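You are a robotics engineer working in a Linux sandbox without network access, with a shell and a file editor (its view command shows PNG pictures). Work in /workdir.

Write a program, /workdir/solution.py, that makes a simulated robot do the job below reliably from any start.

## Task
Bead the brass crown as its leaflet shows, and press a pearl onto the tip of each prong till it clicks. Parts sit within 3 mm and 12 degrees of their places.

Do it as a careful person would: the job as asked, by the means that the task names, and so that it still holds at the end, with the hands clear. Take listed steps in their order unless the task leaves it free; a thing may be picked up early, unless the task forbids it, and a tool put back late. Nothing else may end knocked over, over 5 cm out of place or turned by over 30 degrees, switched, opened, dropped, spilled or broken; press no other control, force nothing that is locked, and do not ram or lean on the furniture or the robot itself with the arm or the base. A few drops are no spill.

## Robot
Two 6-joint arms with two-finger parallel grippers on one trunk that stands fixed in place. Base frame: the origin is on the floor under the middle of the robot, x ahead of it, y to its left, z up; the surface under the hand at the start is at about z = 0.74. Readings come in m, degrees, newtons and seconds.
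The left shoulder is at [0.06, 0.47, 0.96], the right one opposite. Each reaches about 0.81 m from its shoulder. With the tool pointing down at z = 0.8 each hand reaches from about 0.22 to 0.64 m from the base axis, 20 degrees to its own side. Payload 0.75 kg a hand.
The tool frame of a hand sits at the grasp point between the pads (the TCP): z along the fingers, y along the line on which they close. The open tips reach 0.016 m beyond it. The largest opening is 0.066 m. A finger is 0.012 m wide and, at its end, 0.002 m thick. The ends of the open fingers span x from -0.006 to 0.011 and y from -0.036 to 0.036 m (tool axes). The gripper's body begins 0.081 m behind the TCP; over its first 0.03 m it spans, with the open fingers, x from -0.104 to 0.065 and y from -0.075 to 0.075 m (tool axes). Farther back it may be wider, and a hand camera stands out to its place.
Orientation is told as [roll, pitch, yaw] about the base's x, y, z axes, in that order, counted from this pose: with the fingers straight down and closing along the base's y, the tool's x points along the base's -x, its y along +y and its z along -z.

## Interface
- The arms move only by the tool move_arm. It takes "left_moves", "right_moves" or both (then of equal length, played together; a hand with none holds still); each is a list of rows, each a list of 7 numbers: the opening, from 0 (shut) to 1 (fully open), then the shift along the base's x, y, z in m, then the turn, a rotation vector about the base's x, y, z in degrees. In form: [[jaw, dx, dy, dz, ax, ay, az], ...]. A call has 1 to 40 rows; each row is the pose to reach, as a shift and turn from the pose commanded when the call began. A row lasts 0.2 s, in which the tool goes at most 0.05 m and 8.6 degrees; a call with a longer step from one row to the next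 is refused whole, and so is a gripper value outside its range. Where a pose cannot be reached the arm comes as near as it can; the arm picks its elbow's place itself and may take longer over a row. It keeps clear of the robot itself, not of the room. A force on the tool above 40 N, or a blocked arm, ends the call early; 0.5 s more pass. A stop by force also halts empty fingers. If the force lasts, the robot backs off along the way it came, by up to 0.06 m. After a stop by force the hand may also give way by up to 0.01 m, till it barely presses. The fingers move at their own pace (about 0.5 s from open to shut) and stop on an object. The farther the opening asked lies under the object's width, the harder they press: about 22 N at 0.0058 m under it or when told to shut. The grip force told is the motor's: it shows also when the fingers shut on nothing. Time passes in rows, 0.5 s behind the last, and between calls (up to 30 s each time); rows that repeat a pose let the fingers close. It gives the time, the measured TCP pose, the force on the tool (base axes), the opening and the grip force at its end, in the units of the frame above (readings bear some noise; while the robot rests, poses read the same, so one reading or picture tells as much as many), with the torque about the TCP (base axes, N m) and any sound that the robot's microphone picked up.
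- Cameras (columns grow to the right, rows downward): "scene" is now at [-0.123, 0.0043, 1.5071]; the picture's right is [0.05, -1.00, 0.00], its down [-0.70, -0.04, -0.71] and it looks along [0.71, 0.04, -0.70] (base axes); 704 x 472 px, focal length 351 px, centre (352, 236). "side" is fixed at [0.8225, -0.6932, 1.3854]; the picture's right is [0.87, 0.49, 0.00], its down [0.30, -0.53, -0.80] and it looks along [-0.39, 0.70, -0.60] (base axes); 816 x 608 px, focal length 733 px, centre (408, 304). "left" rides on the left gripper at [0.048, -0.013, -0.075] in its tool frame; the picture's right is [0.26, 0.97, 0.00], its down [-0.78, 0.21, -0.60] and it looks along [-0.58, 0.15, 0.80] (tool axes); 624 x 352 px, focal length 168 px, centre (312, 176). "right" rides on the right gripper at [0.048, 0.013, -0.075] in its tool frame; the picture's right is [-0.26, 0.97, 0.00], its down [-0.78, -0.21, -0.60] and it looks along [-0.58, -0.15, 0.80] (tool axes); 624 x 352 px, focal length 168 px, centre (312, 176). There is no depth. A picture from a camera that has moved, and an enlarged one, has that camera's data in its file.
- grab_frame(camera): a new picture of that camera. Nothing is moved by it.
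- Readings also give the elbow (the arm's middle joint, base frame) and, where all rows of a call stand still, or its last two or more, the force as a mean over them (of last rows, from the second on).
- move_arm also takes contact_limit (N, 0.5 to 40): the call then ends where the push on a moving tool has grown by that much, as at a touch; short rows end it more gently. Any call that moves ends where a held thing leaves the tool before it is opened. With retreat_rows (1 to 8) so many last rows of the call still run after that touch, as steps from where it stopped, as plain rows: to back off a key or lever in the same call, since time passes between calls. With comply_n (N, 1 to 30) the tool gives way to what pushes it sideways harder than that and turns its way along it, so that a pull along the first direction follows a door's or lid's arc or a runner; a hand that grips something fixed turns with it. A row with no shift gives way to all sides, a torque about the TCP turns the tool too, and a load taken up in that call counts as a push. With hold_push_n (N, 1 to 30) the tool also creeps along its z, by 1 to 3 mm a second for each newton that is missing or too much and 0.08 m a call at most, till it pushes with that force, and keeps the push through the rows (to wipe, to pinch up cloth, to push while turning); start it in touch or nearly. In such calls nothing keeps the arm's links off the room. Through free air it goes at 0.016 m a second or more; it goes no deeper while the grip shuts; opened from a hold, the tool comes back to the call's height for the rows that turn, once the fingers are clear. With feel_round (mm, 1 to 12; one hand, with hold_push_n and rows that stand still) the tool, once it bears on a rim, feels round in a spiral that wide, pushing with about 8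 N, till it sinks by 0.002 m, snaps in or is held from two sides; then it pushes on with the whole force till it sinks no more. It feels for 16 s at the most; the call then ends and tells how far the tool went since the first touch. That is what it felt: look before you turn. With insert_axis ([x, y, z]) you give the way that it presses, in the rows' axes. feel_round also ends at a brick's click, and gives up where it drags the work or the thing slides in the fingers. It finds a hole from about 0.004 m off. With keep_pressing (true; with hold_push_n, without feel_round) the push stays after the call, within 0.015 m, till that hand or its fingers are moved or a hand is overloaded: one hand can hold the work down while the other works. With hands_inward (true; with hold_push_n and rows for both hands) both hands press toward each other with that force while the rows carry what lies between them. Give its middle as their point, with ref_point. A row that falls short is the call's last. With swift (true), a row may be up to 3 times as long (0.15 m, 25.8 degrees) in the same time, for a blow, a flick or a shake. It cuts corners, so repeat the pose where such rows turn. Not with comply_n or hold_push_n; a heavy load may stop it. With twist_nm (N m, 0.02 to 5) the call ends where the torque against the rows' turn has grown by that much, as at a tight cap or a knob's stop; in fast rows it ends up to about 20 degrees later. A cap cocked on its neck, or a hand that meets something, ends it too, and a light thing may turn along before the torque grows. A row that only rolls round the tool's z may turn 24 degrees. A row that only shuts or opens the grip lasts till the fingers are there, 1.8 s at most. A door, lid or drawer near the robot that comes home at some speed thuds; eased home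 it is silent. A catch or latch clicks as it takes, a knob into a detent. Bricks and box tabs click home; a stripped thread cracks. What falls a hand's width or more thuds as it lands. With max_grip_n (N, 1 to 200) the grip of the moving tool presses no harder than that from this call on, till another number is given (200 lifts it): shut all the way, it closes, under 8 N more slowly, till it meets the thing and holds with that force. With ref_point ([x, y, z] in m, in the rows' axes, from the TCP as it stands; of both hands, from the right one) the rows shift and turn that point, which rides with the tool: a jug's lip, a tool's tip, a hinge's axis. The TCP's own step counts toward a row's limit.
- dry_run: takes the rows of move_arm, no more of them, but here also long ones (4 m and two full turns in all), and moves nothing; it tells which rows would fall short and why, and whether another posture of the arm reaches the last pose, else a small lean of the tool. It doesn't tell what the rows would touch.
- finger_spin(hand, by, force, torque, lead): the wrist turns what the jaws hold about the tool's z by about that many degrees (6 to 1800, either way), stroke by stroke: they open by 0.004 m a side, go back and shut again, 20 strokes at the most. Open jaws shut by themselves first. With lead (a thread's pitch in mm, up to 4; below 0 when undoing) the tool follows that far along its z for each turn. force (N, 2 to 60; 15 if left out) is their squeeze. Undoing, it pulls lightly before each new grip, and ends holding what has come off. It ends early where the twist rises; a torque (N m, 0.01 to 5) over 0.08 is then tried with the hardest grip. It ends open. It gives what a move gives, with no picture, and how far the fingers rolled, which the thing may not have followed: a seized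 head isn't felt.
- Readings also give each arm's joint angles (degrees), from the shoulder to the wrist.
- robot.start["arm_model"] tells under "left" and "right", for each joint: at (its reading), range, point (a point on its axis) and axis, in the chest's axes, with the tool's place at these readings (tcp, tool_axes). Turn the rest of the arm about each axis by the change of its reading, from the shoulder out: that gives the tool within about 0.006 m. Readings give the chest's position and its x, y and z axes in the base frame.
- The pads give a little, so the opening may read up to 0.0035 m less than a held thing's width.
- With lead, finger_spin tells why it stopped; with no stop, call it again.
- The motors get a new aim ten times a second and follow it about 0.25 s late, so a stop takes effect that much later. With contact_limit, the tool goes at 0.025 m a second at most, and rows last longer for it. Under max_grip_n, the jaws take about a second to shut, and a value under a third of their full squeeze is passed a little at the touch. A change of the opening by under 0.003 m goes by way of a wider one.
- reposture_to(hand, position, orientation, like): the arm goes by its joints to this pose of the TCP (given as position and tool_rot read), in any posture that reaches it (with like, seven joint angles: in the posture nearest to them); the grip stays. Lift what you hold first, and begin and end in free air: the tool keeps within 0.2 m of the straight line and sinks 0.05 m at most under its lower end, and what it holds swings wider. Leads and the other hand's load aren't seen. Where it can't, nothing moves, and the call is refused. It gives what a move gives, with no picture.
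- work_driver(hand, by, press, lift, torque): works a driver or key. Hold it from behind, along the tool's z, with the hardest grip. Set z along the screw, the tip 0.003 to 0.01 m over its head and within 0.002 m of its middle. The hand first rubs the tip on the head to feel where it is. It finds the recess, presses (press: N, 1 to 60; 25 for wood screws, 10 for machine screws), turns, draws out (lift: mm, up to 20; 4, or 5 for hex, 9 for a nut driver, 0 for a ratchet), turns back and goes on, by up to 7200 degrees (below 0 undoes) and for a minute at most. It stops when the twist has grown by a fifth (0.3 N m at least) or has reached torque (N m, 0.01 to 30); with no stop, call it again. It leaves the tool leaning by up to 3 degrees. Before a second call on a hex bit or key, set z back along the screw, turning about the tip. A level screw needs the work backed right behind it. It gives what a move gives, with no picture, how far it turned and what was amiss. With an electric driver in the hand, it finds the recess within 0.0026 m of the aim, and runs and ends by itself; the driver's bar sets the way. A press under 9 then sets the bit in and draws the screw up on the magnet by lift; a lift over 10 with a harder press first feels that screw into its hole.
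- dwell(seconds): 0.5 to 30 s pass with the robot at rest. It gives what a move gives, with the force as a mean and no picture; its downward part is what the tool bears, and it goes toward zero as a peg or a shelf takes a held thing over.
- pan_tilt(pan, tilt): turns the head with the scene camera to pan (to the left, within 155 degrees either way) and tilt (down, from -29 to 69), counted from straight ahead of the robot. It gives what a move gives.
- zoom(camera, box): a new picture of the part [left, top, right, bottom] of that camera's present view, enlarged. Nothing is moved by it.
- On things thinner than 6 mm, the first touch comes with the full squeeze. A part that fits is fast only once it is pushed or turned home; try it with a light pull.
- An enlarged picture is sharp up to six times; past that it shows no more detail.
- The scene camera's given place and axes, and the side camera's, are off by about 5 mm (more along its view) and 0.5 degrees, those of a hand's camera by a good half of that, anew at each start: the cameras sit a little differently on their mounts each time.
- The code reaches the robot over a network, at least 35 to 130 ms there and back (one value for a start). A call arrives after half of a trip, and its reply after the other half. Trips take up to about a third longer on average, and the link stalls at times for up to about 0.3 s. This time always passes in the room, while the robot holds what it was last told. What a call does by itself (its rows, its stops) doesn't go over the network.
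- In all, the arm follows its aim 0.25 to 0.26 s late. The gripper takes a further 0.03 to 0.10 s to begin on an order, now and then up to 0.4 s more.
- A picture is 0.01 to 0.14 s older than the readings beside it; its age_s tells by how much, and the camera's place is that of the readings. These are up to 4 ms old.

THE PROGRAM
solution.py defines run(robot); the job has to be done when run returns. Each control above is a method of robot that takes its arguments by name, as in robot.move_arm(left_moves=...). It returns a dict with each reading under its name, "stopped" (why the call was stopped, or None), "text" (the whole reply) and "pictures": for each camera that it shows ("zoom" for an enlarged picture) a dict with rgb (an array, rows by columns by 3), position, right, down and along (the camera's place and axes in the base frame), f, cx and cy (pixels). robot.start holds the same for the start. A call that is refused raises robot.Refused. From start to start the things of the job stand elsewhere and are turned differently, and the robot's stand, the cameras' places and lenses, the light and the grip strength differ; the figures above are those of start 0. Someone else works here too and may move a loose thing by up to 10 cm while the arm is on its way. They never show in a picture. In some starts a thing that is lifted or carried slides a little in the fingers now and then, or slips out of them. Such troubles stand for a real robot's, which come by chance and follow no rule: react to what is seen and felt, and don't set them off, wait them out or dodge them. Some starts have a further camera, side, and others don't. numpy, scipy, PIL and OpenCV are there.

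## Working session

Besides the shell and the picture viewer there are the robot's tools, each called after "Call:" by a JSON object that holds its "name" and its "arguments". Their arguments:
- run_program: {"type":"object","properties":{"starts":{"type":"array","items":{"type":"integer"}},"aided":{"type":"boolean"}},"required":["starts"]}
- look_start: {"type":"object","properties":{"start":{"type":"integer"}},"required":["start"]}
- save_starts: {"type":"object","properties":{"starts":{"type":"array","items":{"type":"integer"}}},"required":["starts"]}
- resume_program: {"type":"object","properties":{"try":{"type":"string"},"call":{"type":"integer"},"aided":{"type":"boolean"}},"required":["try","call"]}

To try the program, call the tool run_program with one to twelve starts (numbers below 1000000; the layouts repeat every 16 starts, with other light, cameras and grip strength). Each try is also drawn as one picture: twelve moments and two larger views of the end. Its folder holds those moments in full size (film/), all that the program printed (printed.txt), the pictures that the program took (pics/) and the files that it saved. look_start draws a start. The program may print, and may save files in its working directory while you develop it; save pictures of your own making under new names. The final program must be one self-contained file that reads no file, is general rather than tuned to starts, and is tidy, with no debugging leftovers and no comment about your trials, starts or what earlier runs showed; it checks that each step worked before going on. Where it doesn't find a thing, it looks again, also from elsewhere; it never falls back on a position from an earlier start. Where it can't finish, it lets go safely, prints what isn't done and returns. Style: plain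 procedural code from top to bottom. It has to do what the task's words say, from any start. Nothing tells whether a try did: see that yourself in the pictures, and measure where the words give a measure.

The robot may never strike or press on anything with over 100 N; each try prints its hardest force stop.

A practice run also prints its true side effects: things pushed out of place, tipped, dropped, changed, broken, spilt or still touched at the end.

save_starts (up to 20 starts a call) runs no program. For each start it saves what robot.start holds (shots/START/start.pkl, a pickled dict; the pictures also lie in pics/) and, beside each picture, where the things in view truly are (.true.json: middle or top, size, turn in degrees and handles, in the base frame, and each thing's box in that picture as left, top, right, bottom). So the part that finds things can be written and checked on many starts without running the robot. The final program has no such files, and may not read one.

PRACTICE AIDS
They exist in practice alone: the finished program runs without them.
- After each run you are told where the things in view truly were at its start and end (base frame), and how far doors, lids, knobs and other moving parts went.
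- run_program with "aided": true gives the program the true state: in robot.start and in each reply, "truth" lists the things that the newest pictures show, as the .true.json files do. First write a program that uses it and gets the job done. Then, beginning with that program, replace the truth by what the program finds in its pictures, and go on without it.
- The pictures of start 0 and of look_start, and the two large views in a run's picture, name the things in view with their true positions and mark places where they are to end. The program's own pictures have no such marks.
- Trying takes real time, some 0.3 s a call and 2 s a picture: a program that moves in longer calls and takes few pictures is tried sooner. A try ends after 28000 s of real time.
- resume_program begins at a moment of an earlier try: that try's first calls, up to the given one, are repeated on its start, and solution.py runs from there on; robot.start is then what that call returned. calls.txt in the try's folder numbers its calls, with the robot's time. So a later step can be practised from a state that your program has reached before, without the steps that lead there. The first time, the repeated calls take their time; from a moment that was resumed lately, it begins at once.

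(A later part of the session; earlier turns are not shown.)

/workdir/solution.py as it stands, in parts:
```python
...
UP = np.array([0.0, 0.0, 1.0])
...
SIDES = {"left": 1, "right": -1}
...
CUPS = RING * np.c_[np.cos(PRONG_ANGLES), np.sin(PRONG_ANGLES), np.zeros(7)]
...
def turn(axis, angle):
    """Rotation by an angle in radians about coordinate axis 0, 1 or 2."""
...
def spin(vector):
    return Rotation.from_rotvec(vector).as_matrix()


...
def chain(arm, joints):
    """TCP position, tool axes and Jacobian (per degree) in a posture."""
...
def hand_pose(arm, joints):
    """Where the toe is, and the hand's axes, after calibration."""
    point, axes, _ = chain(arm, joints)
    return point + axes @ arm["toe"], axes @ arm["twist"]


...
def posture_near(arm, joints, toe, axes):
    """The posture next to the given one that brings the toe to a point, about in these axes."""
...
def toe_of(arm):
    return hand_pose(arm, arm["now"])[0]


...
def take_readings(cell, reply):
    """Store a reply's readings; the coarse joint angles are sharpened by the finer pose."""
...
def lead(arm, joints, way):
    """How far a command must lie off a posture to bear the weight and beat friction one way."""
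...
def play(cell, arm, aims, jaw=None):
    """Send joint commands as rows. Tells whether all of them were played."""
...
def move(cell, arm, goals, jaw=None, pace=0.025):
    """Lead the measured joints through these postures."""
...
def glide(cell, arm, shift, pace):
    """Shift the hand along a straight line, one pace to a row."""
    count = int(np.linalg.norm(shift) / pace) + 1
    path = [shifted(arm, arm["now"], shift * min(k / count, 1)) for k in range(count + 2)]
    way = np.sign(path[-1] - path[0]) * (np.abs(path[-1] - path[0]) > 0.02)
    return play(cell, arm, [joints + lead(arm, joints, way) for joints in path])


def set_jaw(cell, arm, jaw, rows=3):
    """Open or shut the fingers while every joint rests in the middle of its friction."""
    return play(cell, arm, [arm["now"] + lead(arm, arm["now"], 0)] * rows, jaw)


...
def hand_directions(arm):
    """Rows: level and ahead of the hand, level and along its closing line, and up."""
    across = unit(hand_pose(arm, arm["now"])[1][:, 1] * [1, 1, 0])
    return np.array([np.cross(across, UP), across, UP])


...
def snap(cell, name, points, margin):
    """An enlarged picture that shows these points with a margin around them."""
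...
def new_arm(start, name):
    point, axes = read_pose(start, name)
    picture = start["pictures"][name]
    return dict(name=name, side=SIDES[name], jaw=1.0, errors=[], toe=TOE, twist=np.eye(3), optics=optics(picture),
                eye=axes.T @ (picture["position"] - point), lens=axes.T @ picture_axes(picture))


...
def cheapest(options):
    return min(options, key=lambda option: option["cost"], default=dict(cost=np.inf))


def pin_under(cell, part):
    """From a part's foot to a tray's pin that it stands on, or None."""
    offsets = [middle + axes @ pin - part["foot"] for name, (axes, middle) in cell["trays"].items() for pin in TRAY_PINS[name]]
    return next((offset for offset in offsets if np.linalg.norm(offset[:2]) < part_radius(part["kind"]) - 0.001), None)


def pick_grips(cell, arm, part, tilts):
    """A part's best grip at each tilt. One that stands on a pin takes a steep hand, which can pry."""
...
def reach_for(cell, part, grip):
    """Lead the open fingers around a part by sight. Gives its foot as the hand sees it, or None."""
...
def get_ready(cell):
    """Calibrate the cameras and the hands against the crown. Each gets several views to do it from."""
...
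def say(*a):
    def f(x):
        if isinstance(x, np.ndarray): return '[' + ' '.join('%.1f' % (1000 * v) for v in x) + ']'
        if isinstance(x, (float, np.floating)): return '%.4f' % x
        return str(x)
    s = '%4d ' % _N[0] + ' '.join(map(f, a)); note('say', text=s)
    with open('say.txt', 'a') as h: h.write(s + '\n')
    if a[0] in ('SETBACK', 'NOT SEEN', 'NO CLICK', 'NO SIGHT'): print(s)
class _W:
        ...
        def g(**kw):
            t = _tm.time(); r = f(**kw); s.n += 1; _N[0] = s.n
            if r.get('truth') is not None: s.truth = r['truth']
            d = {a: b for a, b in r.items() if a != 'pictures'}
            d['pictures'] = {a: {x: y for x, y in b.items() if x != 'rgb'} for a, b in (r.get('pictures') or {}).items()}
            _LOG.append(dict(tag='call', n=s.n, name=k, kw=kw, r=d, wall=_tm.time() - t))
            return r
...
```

```bash
cd /workdir && cat src/p4_survey.py src/p5_plan.py src/dev.py build.py tools.py
```

```text
# ---------------------------------------------------------------- surveying the table

def from_above(views, colour, height):
    """How much each millimetre of a level plane over the table looks like a colour."""
    x, y = np.meshgrid(GRID_X, GRID_Y, indexing="ij")
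    likeness = np.zeros(x.shape, np.float32)
    for view in views:
        pixels = project(view, np.dstack([x, y, np.full(x.shape, TABLE + height)]))
        shown = np.all((pixels > 0) & (pixels < view["hidden"].shape[::-1]), axis=-1)
        likeness = np.maximum(likeness, sample(view["maps"][colour], pixels) * shown)
    return likeness


def tray_ring(inset, spacing):
    """Points around a tray, so far inside its outer edge."""
    corners = (TRAY_HALF - inset) * np.array([[1, 1, 0], [-1, 1, 0], [-1, -1, 0], [1, -1, 0], [1, 1, 0]])
    return np.vstack([np.linspace(a, b, int(np.linalg.norm(b - a) / spacing), endpoint=False)
                      for a, b in zip(corners, corners[1:])])


def find_trays(cell, views):
    """The poses of the trays to the left and right of the crown, by their wooden rims."""
    levels = [(cv2.GaussianBlur(from_above(views, "wood", height), (0, 0), 1), tray_ring(inset, 0.008))
              for height, inset in ((0.002, 0.001), (0.011, 0.0015), (0.011, 0.0065))]
    trays = {}
    for name, side in SIDES.items():
        best = np.array([cell["stand"][0], cell["stand"][1] + 0.25 * side, 0])
        for step, counts in ((0.004, (15, 20, 5)), (0.0007, (6, 6, 5))):
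            guesses = best + np.array(list(itertools.product(*[range(-n, n + 1) for n in counts]))) * step * [1, 1, 9]
            x, y, yaw = guesses.T[..., None]
            scores = 0
            for wood, ring in levels:
                rows = x + ring[:, 0] * np.cos(yaw) - ring[:, 1] * np.sin(yaw) - GRID_X[0]
                columns = y + ring[:, 0] * np.sin(yaw) + ring[:, 1] * np.cos(yaw) - GRID_Y[0]
                scores = scores + sample(wood, 1000 * np.dstack([columns, rows]) + 0.5).mean(1) / len(levels)
            best = guesses[scores.argmax()]
        note("trays", best=scores.max())  #dbg
        if scores.max() > 0.45:
            trays[name] = turn(2, best[2]), np.r_[best[:2], TABLE]
    return trays


def floor_at(cell, point):
    """The height of what a part would stand on here."""
    if np.linalg.norm((point - cell["stand"])[:2]) < STAND_RADIUS:
        return TABLE + STAND_HEIGHT
    for axes, middle in cell["trays"].values():
        if np.all(np.abs((point - middle) @ axes)[:2] < TRAY_HALF[:2]):
            return TABLE + TRAY_FLOOR
    return TABLE


def blobs(view, kind):
    """Pixels at which a round patch of a part's colour and size stands out from its ground."""
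    height, width = view["hidden"].shape
    size = 1000 * part_radius(kind) * pixels_per_mm(view, onto_level(view, np.array([width, height]) / 2, TABLE))
    likeness = 4 * np.log(view["maps"][kind] + 1) if kind == "pearl" else view["maps"][kind]
    soft = cv2.GaussianBlur(likeness, (0, 0), 0.2 * size)
    steps = [np.rint(1.6 * size * turn(2, angle)[:2, 0]).astype(int) for angle in np.radians(np.arange(0, 360, 30))]
    around = np.sort([np.roll(soft, step, (0, 1)) for step in steps], axis=0)[-3]
    contrast = cv2.GaussianBlur(likeness, (0, 0), 0.45 * size) - around
    peaks = (contrast == cv2.dilate(contrast, np.ones((15, 15)))) & (contrast > (0.08 if kind == "pearl" else 0.3))
    return np.argwhere(peaks)[np.argsort(-contrast[peaks])][:40, ::-1] + 0.5


def find_parts(cell, views):
    """The loose parts that these pictures of the head show."""
    found = []
    for view, kind in itertools.product(views, PROFILES):
        half = UP * part_height(kind) / 2
        for pixel in blobs(view, kind):
            guess = onto_level(view, pixel, TABLE + 0.003 + half[2])
            if not (0.22 < guess[0] < cell["stand"][0] + 0.165 and abs(guess[1]) < 0.6):
                continue
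            level = floor_at(cell, guess) + half[2]
            pose, share = fit_part(view, kind, (np.eye(3), onto_level(view, pixel, level) - half), (3, 1))
            pixel = project(view, pose[1] + half)
            middle = onto_level(view, pixel, level)
            size = np.linalg.norm(middle - view["eye"]) / np.linalg.norm(pose[1] + half - view["eye"])
            inner = pixel + np.array([[[0, 0], [3, 3], [-3, 3], [3, -3], [-3, -3], [0, 5], [5, 0], [-5, 0]]])
            score = share * np.median(sample(view["maps"]["white" if kind == "pearl" else kind], inner))
            score -= abs(np.log(size))
            if score > (0.5 if kind == "pearl" else 0.37) and not on_crown(cell, view, middle):
                found.append(dict(kind=kind, foot=middle - half, score=score))
    parts = []
    for part in sorted(found, key=lambda part: -part["score"]):
        if all(np.linalg.norm(part["foot"] - other["foot"]) > 0.012 for other in parts):
            parts.append(part)
    return parts


def on_crown(cell, view, point):
    """Whether a point lies on the line of sight to one of the parts that are already threaded."""
    return any(np.linalg.norm(np.cross(foot + UP * part_height(kind) / 2 - point, unit(point - view["eye"]))) < 0.007
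               for kind, foot in threaded(cell, cell["crown"]))


def threaded(cell, crown):
    """The kind and the foot of every part on the prongs."""
    return [(kind, seat(crown, prong, stack[:k])) for prong, stack in enumerate(cell["stacks"])
            for k, kind in enumerate(stack)]


def seat(crown, prong, stack):
    return crown[1] + crown[0] @ (CUPS[prong] + UP * sum(part_height(kind) - 0.0003 for kind in stack))


def prong_tip(crown, prong):
    return crown[1] + crown[0] @ (CUPS[prong] + UP * PRONG_LENGTHS[prong])


def posts(points, radius, top):
    """Obstacles are upright cylinders: rows of x, y, radius and the height of the top."""
    points = np.reshape(points, (-1, 3))
    return np.column_stack([points[:, :2], np.full(len(points), radius), np.broadcast_to(top, len(points))])


def find_furniture(cell, views):
    """The trays, the cloth pouches, the crown's stand and the leaflet behind it, as obstacles."""
    pieces = [posts(cell["stand"], STAND_RADIUS, TABLE + STAND_HEIGHT)]
    for name, (axes, middle) in cell["trays"].items():
        pieces.append(posts(tray_ring(0.004, 0.004) @ axes.T + middle, 0.0042, TABLE + TRAY_RIM))
        pieces.append(posts(np.array(TRAY_PINS[name]) @ axes.T + middle, 0.0005, TABLE + TRAY_FLOOR + 0.004))
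    cloth = np.maximum(from_above(views, "teal", 0.003), from_above(views, "purple", 0.003)) > 0.5
    rows, columns = 8 * np.argwhere(cv2.erode(cloth.astype(np.uint8), np.ones((7, 7)))[::8, ::8]).T
    behind = GRID_X[rows] > cell["stand"][0] + 0.09
    pieces.append(posts(np.c_[GRID_X[rows], GRID_Y[columns], 0 * rows][behind], 0.005, TABLE + 0.025))
    for height, across in itertools.product(np.arange(0.03, 0.25, 0.04), np.arange(-0.26, 0.27, 0.02)):
        pieces.append(posts(cell["stand"] + [0.16 + 0.4 * height, across, 0], 0.015, TABLE + height))
    return np.vstack(pieces)


def survey(cell):
    """With both arms out of the way, map the table from the head."""
    for arm in cell["arms"].values():
        rest(cell, arm)
    views = [snap(cell, "scene", list(itertools.product((0.28, 0.78), (y - 0.2, y + 0.2), [TABLE])), 0)
             for y in (0.38, 0, -0.38)]
    cell["trays"] = find_trays(cell, views)
    cell["furniture"] = find_furniture(cell, views)
    cell["parts"] = find_parts(cell, views)
    say("survey", " ".join(p["kind"][:2] + "%d" % (100 * p["score"]) for p in cell["parts"]))  #dbg
    note("survey", parts=[dict(p) for p in cell["parts"]], trays=cell["trays"], furniture=cell["furniture"], crown=cell["crown"], stand=cell["stand"])  #dbg


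# ---------------------------------------------------------------- choosing grips and paths

def obstacles(cell, but_part=None, but_prong=None):
    """All that a hand must keep clear of, without the part or the prong that it works on."""
    crown = cell["crown"]
    angles = np.radians(np.arange(0, 360, 3))
    band = crown[1] + RING * np.c_[np.cos(angles), np.sin(angles), 0 * angles]
    pieces = [cell["furniture"], posts(band, 0.002, crown[1][2] - 0.003)]
    things = [(part["kind"], part["foot"]) for part in cell["parts"] if part is not but_part]
    for prong, stack in enumerate(cell["stacks"]):
        if prong != but_prong:
            tip = prong_tip(crown, prong)
            pieces += [posts(tip, 0.0012, tip[2]), posts(tip, 0.006, crown[1][2])]
            things += [(kind, seat(crown, prong, stack[:k])) for k, kind in enumerate(stack)]
    for kind, foot in things:
        for width, height in ((1, 0.75), (0.75, 1)):
            pieces.append(posts(foot, width * part_radius(kind), foot[2] + height * part_height(kind)))
    return np.vstack(pieces)


def hand_points(gaps):
    """Points on the edges of a hand, from its toe and in its axes, with the fingers at these gaps."""
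    depths = np.array([0, 2, 4, 7, 10, 14, 19, 25, 32, 40, 52, 66, 80]) / 1000
    edges = [np.c_[np.interp(depths, (0, 0.04, 0.08), xs), np.interp(depths, (0, 0.04, 0.08), ys), -depths]
             for xs, ys in FINGER_EDGES]
    finger = np.vstack(edges + [[[-0.003, 0.0015, 0], [-0.0065, 0.0015, 0]]])
    fingers = [(finger + [0, gap / 2, 0]) * [1, side, 1] for gap in gaps for side in (1, -1)]
    body = [(x, y, z) for x, half, z in BODY_EDGES for y in np.linspace(-half, half, int(half / 0.006) + 1)]
    return np.vstack(fingers + [body])


def clearance(toe, axes, points, walls):
    """The least room that a hand has; its far parts need more, as their place is less sure."""
    placed = toe + points @ axes.T
    doubt = 0.06 * np.linalg.norm(points, axis=1)
    room = np.min((placed[:, 2] - TABLE - doubt)[doubt > 0.004])
    low = placed[:, 2] - doubt < walls[:, 3].max(initial=0) + 0.02
    near = np.all((walls[:, :2] + walls[:, 2:3] + 0.02 > placed[:, :2].min(0))
                  & (walls[:, :2] - walls[:, 2:3] - 0.02 < placed[:, :2].max(0)), axis=1)
    placed, doubt, walls = placed[low], doubt[low], walls[near]
    aside = np.hypot(placed[:, :1] - walls[:, 0], placed[:, 1:2] - walls[:, 1]) - walls[:, 2]
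    above = placed[:, 2:] - walls[:, 3]
    gaps = np.hypot(aside.clip(0), above.clip(0)) + np.maximum(aside, above).clip(max=0)
    return min(room, np.min(gaps - doubt[:, None], initial=1))


def grip_offset(kind, heading, tilt):
    """From a part's foot to the toe, so that its waist lies well within the fingertips."""
    back = (part_height(kind) / 2 - 0.0012) * np.tan(np.radians(45 - tilt))
    return 0.0012 * UP - back * turn(2, np.radians(heading))[:, 0]


def best_grip(arm, kind, foot, tilt, walls, spares, failed=()):
    """The heading and the opening at which a leaning hand has the most room around a part."""
    best = dict(cost=np.inf)
    walls = walls[walls[:, 3] > foot[2] + 0.002] if foot[2] < TABLE + CUP_HEIGHT - 0.01 else walls
    for offset, spare in itertools.product(sorted(range(-80, 81, 8), key=abs), spares):
        heading = bearing(arm, foot) + offset
        cost = (offset / 28)**2 + 350 * (spares[0] - spare)
        cost += sum(12 * np.exp(-((heading - other) / 15)**2) for other in failed)
        if cost >= best["cost"]:
            continue
        axes, toe = leaning(heading, tilt), foot + grip_offset(kind, heading, tilt)
        beyond = 0.012 * unit((foot - shoulder(arm)) * [1, 1, 0])
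        if any(posture(arm, toe + beyond + UP * height, axes) is None for height in (0, 0.05)):
            continue
        width = 2 * part_radius(kind)
        points = hand_points((width, width + spare, width + 2 * spare))
        sight = np.linspace(axes.T @ (foot + 0.005 * UP - toe), arm["eye"] - arm["toe"], 20)[2:10]
        room = clearance(toe, axes, np.vstack([points, sight]), walls)
        cost += 0.5 * max(0, 4.5 - 1000 * room)**2
        if cost < best["cost"]:
            best = dict(cost=cost, arm=arm, heading=heading, tilt=tilt, foot=foot, joints=posture(arm, toe, axes),
                        jaw=(width + 2 * spare) / FULL_GAP)
            best["room"] = room  #dbg
    return best


def cheapest(options):
    return min(options, key=lambda option: option["cost"], default=dict(cost=np.inf))


def pin_under(cell, part):
    """From a part's foot to a tray's pin that it stands on, or None."""
    offsets = [middle + axes @ pin - part["foot"] for name, (axes, middle) in cell["trays"].items() for pin in TRAY_PINS[name]]
    return next((offset for offset in offsets if np.linalg.norm(offset[:2]) < part_radius(part["kind"]) - 0.001), None)


def pick_grips(cell, arm, part, tilts):
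    """A part's best grip at each tilt. One that stands on a pin takes a steep hand, which can pry."""
    walls, free = obstacles(cell, but_part=part), pin_under(cell, part) is None
    failed = [heading for place, name, heading in cell["failed"]
              if name == arm["name"] and np.linalg.norm(place - part["foot"]) < 0.008]
    return [best_grip(arm, part["kind"], part["foot"], tilt, walls, (0.008, 0.005, 0.003), failed)
            if free or tilt <= PRYING_TILT else dict(cost=np.inf) for tilt in tilts]


def free_spots(walls, near):
    """Places on the bare table in front of the crown, the nearest first."""
    spots = [np.array([x, y, TABLE]) for x in np.arange(0.31, 0.46, 0.035) for y in np.arange(-0.35, 0.36, 0.035)]
    spots = [spot for spot in spots if np.min(np.linalg.norm(walls[:, :2] - spot[:2], axis=1) - walls[:, 2]) > 0.035]
    return sorted(spots, key=lambda spot: np.linalg.norm(spot - near))


def plan_relay(cell, part, taker):
    """How to move a part to a free spot from which an arm can take it to the crown."""
    kind, walls, options = part["kind"], obstacles(cell, but_part=part), []
    for giver in cell["arms"].values():
        grips = [dict(grip, cost=grip["cost"] + ((grip["tilt"] - 30) / 12)**2)
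                 for grip in pick_grips(cell, giver, part, TABLE_TILTS) if grip["cost"] < np.inf]
        take = cheapest(grips)
        if take["cost"] == np.inf:
            continue
        for spot in free_spots(walls, part["foot"]):
            cost = take["cost"] + 6 * np.linalg.norm(spot - part["foot"])
            if cost < cheapest(options)["cost"]:
                leave = best_grip(giver, kind, spot, take["tilt"], walls, (0.005,))
                retake = best_grip(taker, kind, spot, CROWN_TILTS[1], walls, (0.008,))
                options.append(dict(cost=cost + leave["cost"] + retake["cost"], part=part, take=take, leave=leave))
    return cheapest(options)


def lacking(cell, kind):
    """How many parts of a kind are still to go onto the crown."""
    return sum(list(step.values()).count(kind) for step in STEPS) - sum(stack.count(kind) for stack in cell["stacks"])


def plan_next(cell, wanted):
    """The easiest next move toward filling these prongs: straight onto one, or to a free spot."""
    direct, takers, takes = [], {}, {}
    parts = [part for kind in sorted(set(wanted.values()))
             for part in [part for part in cell["parts"] if part["kind"] == kind][:lacking(cell, kind)]]
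    for (prong, kind), arm in itertools.product(wanted.items(), cell["arms"].values()):
        if arm["side"] * (prong - 3) > 0:
            continue
        goal = seat(cell["crown"], prong, cell["stacks"][prong]) + UP * LAST_SLIDE * (kind != "pearl")
        walls = obstacles(cell, but_prong=prong)
        leaves = [best_grip(arm, kind, goal, tilt, walls, (0.004, 0.002)) for tilt in CROWN_TILTS]
        if cheapest(leaves)["cost"] < takers.get(prong, (np.inf,))[0]:
            takers[prong] = cheapest(leaves)["cost"], arm
        for index, part in enumerate(parts):
            if part["kind"] != kind or cheapest(leaves)["cost"] == np.inf:
                continue
            if (index, arm["name"]) not in takes:
                takes[index, arm["name"]] = pick_grips(cell, arm, part, CROWN_TILTS)
            for take, leave, tilt in zip(takes[index, arm["name"]], leaves, CROWN_TILTS):
                cost = take["cost"] + leave["cost"] + ((tilt - 38) / 6)**2
                order = 2 * (arm is not cell["busy"]) - 4 * arm["side"] * part["foot"][1] - 0.5 * (prong == 3)
                direct.append(dict(cost=cost + order, effort=cost, part=part, take=take, leave=leave, prong=prong))
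    easy = cheapest(option for option in direct if option["effort"] < 7)
    if easy["cost"] < np.inf:
        return easy
    relays = []
    for part in parts:
        needy = [takers[prong] for prong in takers if wanted[prong] == part["kind"]]
        if needy and part.get("relayed", 0) < 2:
            effort, taker = min(needy, key=lambda need: need[0])
            relay = plan_relay(cell, part, taker)
            relays.append(dict(relay, cost=relay["cost"] + effort + 4))
    return cheapest([dict(option, cost=option["effort"]) for option in direct] + relays)


def clear_path(cell, arm, goal, jaw):
    """Postures that lead to a goal over a path that is no higher than it needs to be."""
    ends = arm["now"], goal
    heights = [hand_pose(arm, end)[0][2] for end in ends]
    points, walls = hand_points((arm["gap"], FULL_GAP * (jaw or 0))), obstacles(cell)
    for height in np.arange(TABLE + 0.04, TABLE + 0.15, 0.01):
        start, end = (shifted(arm, joints, UP * max(0, height - z)) for joints, z in zip(ends, heights))
        if all(clearance(*hand_pose(arm, joints), points, walls) > 0.014 for joints in stretch(arm, start, end, 0.012)):
            break
    note("travel", height=height)  #dbg
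    return [start] * int(height > heights[0]) + [end] + [goal] * int(height > heights[1])


def travel(cell, arm, goal, jaw=None):
    """Go to a posture with the other arm out of the way. A move that ends early is taken up once more."""
    for other in cell["arms"].values():
        if other is not arm and other is cell["busy"]:
            rest(cell, other)
    cell["busy"] = arm
    return any(move(cell, arm, clear_path(cell, arm, goal, jaw), jaw) for _ in range(2))


def rest(cell, arm):
    if arm is cell["busy"]:
        travel(cell, arm, rest_posture(arm))
        cell["busy"] = None


import pickle as _pk, time as _tm, traceback as _tb
_LOG = []
def note(tag, **kw): _LOG.append(dict(tag=tag, **kw))
_N = [0]
def say(*a):
    def f(x):
        if isinstance(x, np.ndarray): return '[' + ' '.join('%.1f' % (1000 * v) for v in x) + ']'
        if isinstance(x, (float, np.floating)): return '%.4f' % x
        return str(x)
    s = '%4d ' % _N[0] + ' '.join(map(f, a)); note('say', text=s)
    with open('say.txt', 'a') as h: h.write(s + '\n')
    if a[0] in ('SETBACK', 'NOT SEEN', 'NO CLICK', 'NO SIGHT'): print(s)
class _W:
    def __init__(s, r): s._r = r; s.start = r.start; s.Refused = r.Refused; s.n = 0; s.truth = r.start.get('truth')
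    def __getattr__(s, k):
        f = getattr(s._r, k)
        def g(**kw):
            t = _tm.time(); r = f(**kw); s.n += 1; _N[0] = s.n
            if r.get('truth') is not None: s.truth = r['truth']
            d = {a: b for a, b in r.items() if a != 'pictures'}
            d['pictures'] = {a: {x: y for x, y in b.items() if x != 'rgb'} for a, b in (r.get('pictures') or {}).items()}
            _LOG.append(dict(tag='call', n=s.n, name=k, kw=kw, r=d, wall=_tm.time() - t))
            return r
        return g
_run = run
def run(robot):
    np.set_printoptions(suppress=True, precision=4, linewidth=200)
    t = _tm.time()
    try: _run(_W(robot))
    except Exception: print(_tb.format_exc())
    finally: _pk.dump(_LOG, open('log.pkl', 'wb')); print('wall %.0f cpu %.0f' % (_tm.time() - t, _tm.process_time()))
import sys,glob
# usage: build.py dev|final [extra body]
mode=sys.argv[1]
s=''.join(open(f).read() for f in sorted(glob.glob('/workdir/src/p*.py')))
if mode=='final':
    s=''.join(l for l in s.splitlines(True) if '#dbg' not in l)
    s=s.rstrip('\n')+'\n'
else:
    for f in sys.argv[2:]: s+='\n'+open(f).read()
    if mode=='dev': s+='\n'+open('/workdir/src/dev.py').read()
    else: s+='\ndef note(*a,**k): pass\ndef say(*a): pass\n'
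open('/workdir/'+('lib.py' if mode=='lib' else 'solution.py'),'w').write(s)
from lib import *
import pickle,json
from mont import mont
np.set_printoptions(suppress=True,precision=4,linewidth=200)
import glob
class _V(dict):
    pass
def load(f,pics=True):
    L=pickle.load(open(f if f.endswith('.pkl') else f'/workdir/runs/{f}/log.pkl','rb'))
    if not f.endswith('.pkl') and pics:
        Z=sorted(glob.glob(f'/workdir/runs/{f}/pics/*_zoom.png'),key=lambda p:int(p.split('/')[-1].split('_')[0]))
        S=[e for e in L if e['tag']=='snap']
        if S and S[0]['view']['rgb'] is None:
            for e,z in zip(S,Z[len(Z)-len(S):]): e['view']['rgb']=cv2.imread(z)[...,::-1].copy()
    return L
def old(p): return prepared(dict(rgb=p['rgb'],f=p['f'],centre=np.array([p['cx'],p['cy']]),eye=np.array(p['position']),axes=picture_axes(p)))
def draw(view,im=None,k=2):
    if im is None: im=cv2.resize(view['rgb'][...,::-1],None,fx=k,fy=k,interpolation=cv2.INTER_CUBIC)
    d=view.pop('fit',None)
    if d:
        for p in d['pixels']:
            if np.abs(p).max()<5000: cv2.circle(im,tuple((p*k).astype(int)),1,(255,0,0),-1)
        for p,g in zip(d['edges'],d['good']): cv2.circle(im,tuple((p*k).astype(int)),1,(255,0,255) if g else (0,0,0),-1)
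    return im
A=['008_start0']+[f'009_start{k}' for k in range(1,9)]+[f'010_start{k}' for k in range(9,16)]
def snaps(L): return [e for e in L if e['tag']=='snap']
def mkarm(n): return dict(name=n,side=SIDES[n],toe=TOE,twist=np.eye(3),eye=np.array([.048,-.013*SIDES[n],-.075]),errors=[])
def cells():
    out=[]
    for f in ('cells0.pkl','cells1.pkl'):
        for k,c in load(f):
            c.update(failed=[],arms={n:mkarm(n) for n in SIDES},busy=None,stacks=[[] for _ in range(7)]);c.setdefault('crown',(np.eye(3),c['stand']))
            out.append((int(k.split('start')[1]),c))
    return sorted(out,key=lambda x:x[0])
```

View /workdir/start0/pics/000_side.png

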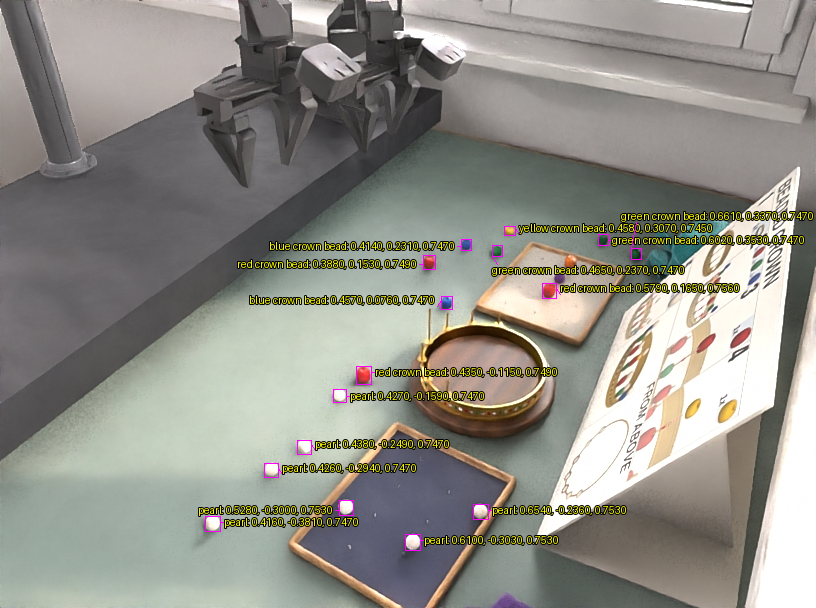

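```bash
cd /workdir && cat expD.py; ls runs; cat t16.py t17.py t27.py; ls shots; cat shots/0/pics/000_scene.true.json | head -c 3000
```

```text
def pry_off(cell, arm, pin):
    ahead, across, _ = hand_directions(arm)
    way = 1 if pin @ across > 0 else -1
    toe, axes = hand_pose(arm, arm["now"])
    pivot = toe - way * across * (arm["gap"] / 2 + 0.0015)
    path = [arm["now"]]
    for angle, height in [(0, -0.003), (0, -0.006)] + [(a, -0.006) for a in range(3, 31, 3)] + [(30, -0.006)] * 2:
        roll = spin(way * np.radians(angle) * ahead)
        path.append(posture_near(arm, path[-1], pivot + height * UP + roll @ (toe - pivot), roll @ axes))
    way_ = np.sign(path[-1] - path[0])
    play(cell, arm, [q + lead(arm, q, way_) for q in path[1:]])
    say("rolled", np.degrees(spin_between(axes, hand_pose(arm, arm["now"])[1])) / 1000, toe_of(arm) - toe, "gap", arm["gap"], cell["reply"][arm["name"] + "_force"])
    look(cell, arm)
    glide(cell, arm, 0.012 * UP, 0.003)
    say("up", toe_of(arm) - toe)
    move(cell, arm, [posture_near(arm, arm["now"], toe + 0.018 * UP, axes)], pace=0.005)
    say("level", toe_of(arm) - toe, "gap", arm["gap"])


def look(cell, arm):
    snap(cell, arm["name"], toe_of(arm), 0.09)
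    snap(cell, "scene", cell["trays"]["left"][1], 0.13)


def run(robot):
    cell = dict(robot=robot, arms={name: new_arm(robot.start, name) for name in SIDES},
                stacks=[[] for _ in CUPS], busy=None, heard="", failed=[])
    take_readings(cell, robot.start)
    get_ready(cell)
    part = next(p for p in cell["parts"] if p["kind"] in ("red", "green", "blue") and pin_under(cell, p) is not None)
    pin = pin_under(cell, part)
    plan = plan_relay(cell, part, cell["arms"]["left"])
    grip = plan["take"]; arm = grip["arm"]
    say("pin", pin, part["kind"], part["foot"], grip["tilt"], grip["heading"])
    foot = reach_for(cell, part, grip)
    z = toe_of(arm)[2]
    glide(cell, arm, -0.005 * UP, 0.002)
    say("touch", toe_of(arm)[2] - z)
    set_jaw(cell, arm, 0, rows=4)
    say("gap", arm["gap"])
    look(cell, arm)
    z = toe_of(arm)[2]
    glide(cell, arm, 0.012 * UP, 0.003)
    say("lift", toe_of(arm)[2] - z)
    look(cell, arm)
    glide(cell, arm, -UP * (toe_of(arm)[2] - z + 0.002), 0.002)
    say("down", toe_of(arm)[2] - z)
    pry_off(cell, arm, pin)
    look(cell, arm)
    z = toe_of(arm)[2]
    glide(cell, arm, 0.012 * UP, 0.003)
    say("lift", toe_of(arm)[2] - z)
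    look(cell, arm)
    if toe_of(arm)[2] - z > 0.008:
        cell["parts"] = [p for p in cell["parts"] if p is not part]
        set_down(cell, part, plan["leave"])
        look(cell, arm)
002_start0
003_start0
004_start0
005_start0
005_start1
005_start13
005_start6
006_start0
006_start2
006_start3
006_start5
007_start0
007_start3
007_start5
008_start0
009_start1
009_start2
009_start3
009_start4
009_start5
009_start6
009_start7
009_start8
010_start10
010_start11
010_start12
010_start13
010_start14
010_start15
010_start9
011_start0
012_start0
013_start0
013_start4
014_start0
014_start12
014_start14
014_start3
015_start0
015_start10
015_start15
015_start5
016_start17
016_start18
016_start19
016_start20
016_start22
016_start23
016_start24
016_start25
016_start27
016_start28
016_start29
016_start31
# truth trace of one kind over a call range
from tools import *
import sys
L=load(sys.argv[1]);a,b=int(sys.argv[2]),int(sys.argv[3]);kinds=sys.argv[4].split(',') if len(sys.argv)>4 else [];n=0
last={}
for e in L:
    if e['tag']=='call': n=e['n']
    if not a<=n<=b: continue
    if e['tag']=='call':
        r=e['r'];h=[k[:-6] for k in e['kw'] if k.endswith('_moves')] or [e['kw'].get('camera') or e['kw'].get('hand')];h=h[0]
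        s='%d %s %s t%.1f'%(n,e['name'][:4],h,r.get('time',0))
        if h in SIDES and h+'_position' in r: s+=' rows%d p%s F%s g%.1f'%(len(e['kw'].get(h+'_moves',[])),np.round(np.array(r[h+'_position'])*1000,1),r[h+'_force'],1000*r[h+'_finger_gap'])
        print(s,r.get('stopped') or '',r.get('heard') or '')
        for i,t in enumerate(r.get('truth') or []):
            if t['name'].split()[0] in kinds:
                k=(t['name'],tuple(t['centre']),t['tilt'])
                if k not in last: print('       ',t['name'].split()[0],t['centre'],'tilt',t['tilt'])
                last[k]=1
    if e['tag']=='say': print('   >>',e['text'][5:110])
    if e['tag']=='travel': print('   travel',e['height'])
    if e['tag']=='crownfit': print('   crown',None if e['pose'] is None else e['pose'][1],round(e['share'],2),e['seen'])
    if e['tag']=='locate': print('   locate share %.2f like %.2f'%(e['share'],e['likeness']),e['foot'],((e['foot']-e['guess'])*1000).round(1))
# montage of the snaps with given call numbers
from tools import *
import sys
L=load(sys.argv[1]);want=[int(a) for a in sys.argv[2:]];ims=[]
for e in snaps(L):
    if e['n'] in want:
        im=np.ascontiguousarray(e['view']['rgb'][...,::-1]);im=cv2.resize(im,(640,int(640*im.shape[0]/im.shape[1])),interpolation=cv2.INTER_AREA)
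        im=np.pad(im,((0,max(0,430-im.shape[0])),(0,0),(0,0)))[:430] if any(x['name']=='scene' for x in snaps(L) if x['n'] in want) else im
        cv2.putText(im,str(e['n']),(5,20),0,.7,(0,0,255),2);ims.append(im)
ims+=[0*ims[0]]*(len(ims)%2)
cv2.imwrite('/workdir/pics/m.png',np.vstack([np.hstack(ims[k:k+2]) for k in range(0,len(ims),2)]))
from tools import *
import sys
for r in sys.argv[1:]:
    L=load(r,False);out=[];n=0;T=None
    H=[(e['n'],e['r']['heard']) for e in L if e['tag']=='call' and e['r'].get('heard')]
    for i,e in enumerate(L):
        if e['tag']=='plan': P=e['plan'];first=True;tl=[]
        if e['tag']=='crownfit' and e['pose'] is not None: cr=e['pose']
        if e['tag']=='call' and e['r'].get('truth'):
            T=e['r']['truth'];n=e['n']
            for h in SIDES:
                if h+'_moves' in e['kw']: p=np.array(e['r'][h+'_position'])
        if e['tag']=='say' and e['text'].split()[1] in('gap','aligned','lowered','see') and P['part']['kind']=='pearl':
            t=min([t for t in T if t['name']=='pearl'],key=lambda t:np.linalg.norm(np.array(t['centre'])-p),default=None)
            if t: tl.append(e['text'].split()[1][0]+str(t['tilt']))
        if e['tag']=='say' and e['text'].split()[1] in('pressed','clicked') and first:
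            first=False;out.append('%d:p%d t%d/%s %s'%(n,P['prong'],P['take']['tilt'],''.join(tl[-4:]),'OK' if 'snap' in e['text'] or 'clicked' in e['text'] else 'NO'))
    print(r[-2:],' | '.join(out));print('    heard',[h for h in H if h[1]!='snap'],[h[0] for h in H],'end tilts',[(t['centre'][2],t['tilt']) for t in T if t['name']=='pearl'])
0
1
10
11
12
13
14
15
2
3
4
5
6
7
8
9
{"time_s": 0.0, "things": [{"name": "blue crown bead", "centre": [0.414, 0.231, 0.747], "size": [0.016, 0.015, 0.015], "yaw": -51.0, "tilt": 0, "foot_top_z": [0.74, 0.755], "box": [276, 292, 283, 298]}, {"name": "green crown bead", "centre": [0.465, 0.237, 0.747], "size": [0.016, 0.015, 0.015], "yaw": 153.0, "tilt": 0, "foot_top_z": [0.74, 0.755], "box": [278, 276, 284, 283]}, {"name": "red crown bead", "centre": [0.388, 0.153, 0.749], "size": [0.019, 0.018, 0.019], "yaw": 123.0, "tilt": 0, "foot_top_z": [0.74, 0.759], "box": [304, 300, 312, 308]}, {"name": "green crown bead", "centre": [0.602, 0.353, 0.747], "size": [0.016, 0.015, 0.015], "yaw": 108.0, "tilt": 0, "foot_top_z": [0.74, 0.755]}, {"name": "red crown bead", "centre": [0.435, -0.115, 0.749], "size": [0.019, 0.018, 0.019], "yaw": -16.0, "tilt": 0, "foot_top_z": [0.74, 0.759], "box": [409, 289, 416, 297]}, {"name": "yellow crown bead", "centre": [0.458, 0.307, 0.745], "size": [0.017, 0.016, 0.011], "yaw": -120.0, "tilt": 0, "foot_top_z": [0.74, 0.751], "box": [252, 278, 259, 284]}, {"name": "red crown bead", "centre": [0.579, 0.165, 0.756], "size": [0.019, 0.018, 0.019], "yaw": 46.0, "tilt": 0, "foot_top_z": [0.746, 0.765], "box": [309, 244, 315, 251]}, {"name": "green crown bead", "centre": [0.661, 0.337, 0.747], "size": [0.016, 0.015, 0.015], "yaw": 171.0, "tilt": 0, "foot_top_z": [0.74, 0.755]}, {"name": "blue crown bead", "centre":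 [0.457, 0.076, 0.747], "size": [0.016, 0.015, 0.015], "yaw": 129.0, "tilt": 0, "foot_top_z": [0.74, 0.755], "box": [337, 281, 343, 287]}, {"name": "pearl", "centre": [0.61, -0.303, 0.753], "size": [0.016, 0.016, 0.014], "yaw": -147.0, "tilt": 0, "foot_top_z": [0.746, 0.759]}, {"name": "pearl", "centre": [0.528, -0.3, 0.753], "size": [0.016, 0.016, 0.014], "yaw": 169.0, "tilt": 0, "foot_top_z": [0.746, 0.759]}, {"name": "pearl", "centre": [0.426, -0.294, 0.747], "size": [0.016, 0.016, 0.014], "yaw": 79.0, "tilt": 0, "foot_top_z": [0.74, 0.754], "box": [479, 296, 486, 302]}, {"name": "pearl", "centre": [0.654, -0.236, 0.753], "size": [0.016, 0.016, 0.014], "yaw": -150.0, "tilt": 0, "foot_top_z": [0.746, 0.759]}, {"name": "pearl", "centre": [0.438, -0.249, 0.747], "size": [0.016, 0.016, 0.014], "yaw": -5.0, "tilt": 0, "foot_top_z": [0.74, 0.754]}, {"name": "pearl", "centre": [0.427, -0.159, 0.747], "size": [0.016, 0.016, 0.014], "yaw": 171.0, "tilt": 0, "foot_top_z": [0.74, 0.754]}, {"name": "pearl", "centre": [0.416, -0.381, 0.747], "size": [0.016, 0.016, 0.014], "yaw": 136.0, "tilt": 0, "foot_top_z": [0.74, 0.754]}]}
```

```bash
cd /workdir && python3 build.py lib && for s in 0 5 10; do echo == $s; cat runs/015_start$s/say.txt | cut -c1-150 | tail -14; done; python3 t16.py 015_start0 24 60 red | cut -c1-140
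```

```text
== 0
  34 stopped: stopped in row 14 (left hand): the held thing left the tool; the commanded pose is now the measured one time: 62.9
left_position: [0.5872, 0.17, 0.7611]
left_tool_rot: [-31.4, -12.1, -31.1]
left_force: [10.7, -3.9, -0.7]
left_torque: [-0.09, 0.36, -0.2]
left_finger_gap: 0.0
left_grip_force: 16.6
left_joint angles: [19.3, 66.6, 0.0, 42.2, 35.4, 70.5, -27.2]
left_elbow: [0.3411, 0.3708, 1.0229]
right_po
  35 rolled [-23.1 19.0 -0.1] [1.5 -2.2 2.3] gap 0.0000 [16.8, -5.6, -0.8]
  38 up [-1.1 -0.5 7.9]
  39 level [-1.3 0.4 14.2] gap 0.0000
  42 lift 0.0074
== 5
   5 fingers right 79 121 [1.4 0.4 -0.1]
  13 survey pe78 pe78 pe77 pe77 pe77 pe74 pe73 re68 bl67 pu65 re64 or62 gr62 gr62 ye60 re59 gr58 bl56
  18 pin [1.6 4.1 -6.0] red [526.0 267.5 746.0] 16 -23.4849
  20 see red [1.0 -2.5 -26.6]
  22 see red [0.4 -1.0 -0.2]
  23 before grip [0.3 -0.1 -0.2]
  24 touch -0.0019
  25 gap 0.0177
  28 lift 0.0077
  31 down 0.0004
  32 rolled [27.8 -11.9 0.1] [2.7 -1.8 6.1] gap 0.0184 [-10.0, 8.0, 12.5]
  35 up [-0.0 -0.7 11.9]
  36 level [-1.8 0.9 12.7] gap 0.0179
  39 lift 0.0076
== 10
  13 survey pe86 pe84 pe80 pe79 pe79 pe78 pe73 bl70 pu69 re66 gr64 bl63 gr63 ye61 gr61 re61 re60 or58
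  18 pin [-5.5 -4.9 -6.0] red [621.4 268.4 746.0] 16 4.2433
  20 see red [6.7 2.2 -30.7]
  22 see red [0.3 0.3 -21.8]
  24 see red [1.7 -2.7 1.6]
  27 before grip [-0.6 0.1 0.3]
  28 touch -0.0013
  29 gap 0.0177
  32 lift 0.0053
  35 down -0.0003
  36 rolled [-30.1 -3.3 -1.4] [1.7 -6.6 9.2] gap 0.0189 [8.6, -3.6, -1.0]
  39 up [-1.7 -4.5 14.3]
  40 level [-1.5 1.2 14.1] gap 0.0176
  43 lift 0.0053
24 zoom left t0.0  
        red [0.388, 0.153, 0.749] tilt 0
        red [0.435, -0.115, 0.749] tilt 0
        red [0.579, 0.165, 0.756] tilt 0
   locate share 0.47 like 0.98 [0.5799 0.1586 0.7449] [-0.1 -0.3  0.3]
   >> see red [1.0 0.7 0.3]
25 move left t51.3 rows3 p[579.  166.2 763.1] F[1.0, -0.3, 0.1] g34.9  
        red [0.578, 0.164, 0.756] tilt 5
   >> before grip [-0.4 0.1 0.2]
26 move left t52.9 rows5 p[580.9 164.3 762.8] F[-10.1, 6.0, 9.2] g35.0  
        red [0.579, 0.165, 0.756] tilt 2
   >> touch -0.0003
27 move left t54.4 rows4 p[581.6 165.  762.7] F[8.9, -5.7, 0.1] g18.0  
        red [0.578, 0.166, 0.756] tilt 2
   >> gap 0.0180
28 zoom left t0.0  
        red [0.579, 0.166, 0.756] tilt 2
29 zoom scene t0.0  
        red [0.578, 0.166, 0.755] tilt 3
30 move left t56.9 rows7 p[579.5 165.8 768.3] F[10.8, -7.6, -9.8] g18.0  
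        red [0.576, 0.167, 0.759] tilt 3
   >> lift 0.0056
31 zoom left t0.0  
        red [0.576, 0.168, 0.758] tilt 4
32 zoom scene t0.0  
        red [0.576, 0.168, 0.759] tilt 4
33 move left t59.3 rows6 p[580.7 165.8 763.8] F[-12.0, 7.3, 7.3] g17.7  
        red [0.576, 0.168, 0.756] tilt 2
   >> down 0.0011
34 move left t62.9 rows14 p[587.2 170.  761.1] F[10.7, -3.9, -0.7] g0.0 stopped in row 14 (left hand): the held thing left the tool; the com
        red [0.568, 0.177, 0.756] tilt 1
   >> stopped: stopped in row 14 (left hand): the held thing left the tool; the commanded pose is now the measu
35 repo left t63.7 rows0 p[587.2 169.7 761.1] F[16.8, -5.6, -0.8] g0.0  
        red [0.568, 0.177, 0.756] tilt 9
   >> rolled [-23.1 19.0 -0.1] [1.5 -2.2 2.3] gap 0.0000 [16.8, -5.6, -0.8]
36 zoom left t0.0  
37 zoom scene t0.0  
38 move left t66.3 rows7 p[584.8 171.3 766.7] F[18.9, -7.8, -8.8] g0.0  
        red [0.566, 0.178, 0.756] tilt 10
   >> up [-1.1 -0.5 7.9]
39 move left t69.0 rows10 p[579.8 166.1 777.9] F[20.5, -11.0, -6.2] g0.0  
        red [0.562, 0.178, 0.756] tilt 10
   >> level [-1.3 0.4 14.2] gap 0.0000
40 zoom left t0.0  
41 zoom scene t0.0  
42 move left t71.5 rows7 p[578.9 166.5 785.4] F[3.2, -1.7, -8.3] g0.0  
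        red [0.562, 0.178, 0.756] tilt 9
   >> lift 0.0074
43 zoom left t0.0  
        red [0.563, 0.178, 0.756] tilt 10
44 zoom scene t0.0  
```

```bash
cd /workdir && cat > expE.py <<'EOF'

STIFFNESS = np.array([43, 265, 227, 10.4, 37, 10.4])
def pushing(arm, joints, force):
    return np.degrees(np.degrees(chain(arm, joints)[2][:3]).T @ force / STIFFNESS)

def tell(cell, tag, arm, toe):
    t = [t for t in cell["robot"].truth or [] if t["name"].startswith("red")]
    t = min(t, key=lambda t: np.linalg.norm(np.array(t["centre"]) - toe), default={})
    say(tag, toe_of(arm) - toe, "gap", arm["gap"], t.get("centre"), t.get("tilt"), t.get("foot_top_z"), cell["reply"].get(arm["name"] + "_force"))

def look(cell, arm, scene=False):
    snap(cell, arm["name"], toe_of(arm), 0.045)
    if scene: snap(cell, "scene", cell["trays"]["left"][1], 0.13)

def run(robot):
    global grip_offset
    cell = dict(robot=robot, arms={name: new_arm(robot.start, name) for name in SIDES},
                stacks=[[] for _ in CUPS], busy=None, heard="", failed=[])
    take_readings(cell, robot.start)
    get_ready(cell)
    part = next(p for p in cell["parts"] if p["kind"] in ("red", "green", "blue") and pin_under(cell, p) is not None)
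    pin = pin_under(cell, part)
    arm = cell["arms"]["left"]
    def grip_offset(kind, heading, tilt): return 0.0005 * UP - 0.0075 * turn(2, np.radians(heading))[:, 0]
    grip = cheapest(dict(g, cost=g["cost"] + t) for t in (6, 10, 14) for g in pick_grips(cell, arm, part, (t,)))
    say("pin", pin, part["kind"], part["foot"], grip["tilt"], grip["heading"])
    import pickle
    pickle.dump(dict(cell, robot=None, reply=None, n=robot.n), open("cell.pkl", "wb"))
    foot = reach_for(cell, part, grip)
    set_jaw(cell, arm, 0, rows=4)
    toe, axes = hand_pose(arm, arm["now"])
    tell(cell, "grip", arm, toe); say(cell["reply"]["left_grip_force"])
    look(cell, arm)
    glide(cell, arm, 0.012 * UP, 0.003)
    tell(cell, "lift", arm, toe)
    look(cell, arm)
    for k in range(3):
        take_readings(cell, robot.dwell(seconds=30))
    look(cell, arm)
    tell(cell, "dwelt", arm, toe)
    glide(cell, arm, -UP * (toe_of(arm)[2] - toe[2]), 0.002)
    tell(cell, "down", arm, toe)
    ahead, across, _ = hand_directions(arm)
    q = arm["now"]
    play(cell, arm, [q + lead(arm, q, 0) + pushing(arm, q, -f * UP) for f in (4, 8, 12, 12)])
    tell(cell, "pressed", arm, toe)
    look(cell, arm)
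    toe1, axes1 = hand_pose(arm, arm["now"])
    q = arm["now"]
    for angle in range(9, 37, 9):
        path = [posture_near(arm, q, toe1, spin(-np.radians(a) * across) @ axes1) for a in (angle - 9, angle - 6, angle - 3, angle, angle)]
        way = np.sign(path[-1] - path[0]) * (np.abs(path[-1] - path[0]) > 0.1)
        play(cell, arm, [p + lead(arm, p, way) + pushing(arm, p, -12 * UP) for p in path[1:]])
        q = path[-1]
        look(cell, arm)
        tell(cell, "pitch %d" % angle, arm, toe)
    set_jaw(cell, arm, 0, rows=2)
    glide(cell, arm, 0.014 * UP, 0.003)
    look(cell, arm, True)
    tell(cell, "lift", arm, toe)
    move(cell, arm, [posture_near(arm, arm["now"], toe_of(arm), axes)], pace=0.005)
    look(cell, arm, True)
    tell(cell, "level", arm, toe)
EOF
python3 build.py dev expE.py && python3 -c "import ast;ast.parse(open('solution.py').read())"
```

```text
(no output)
```

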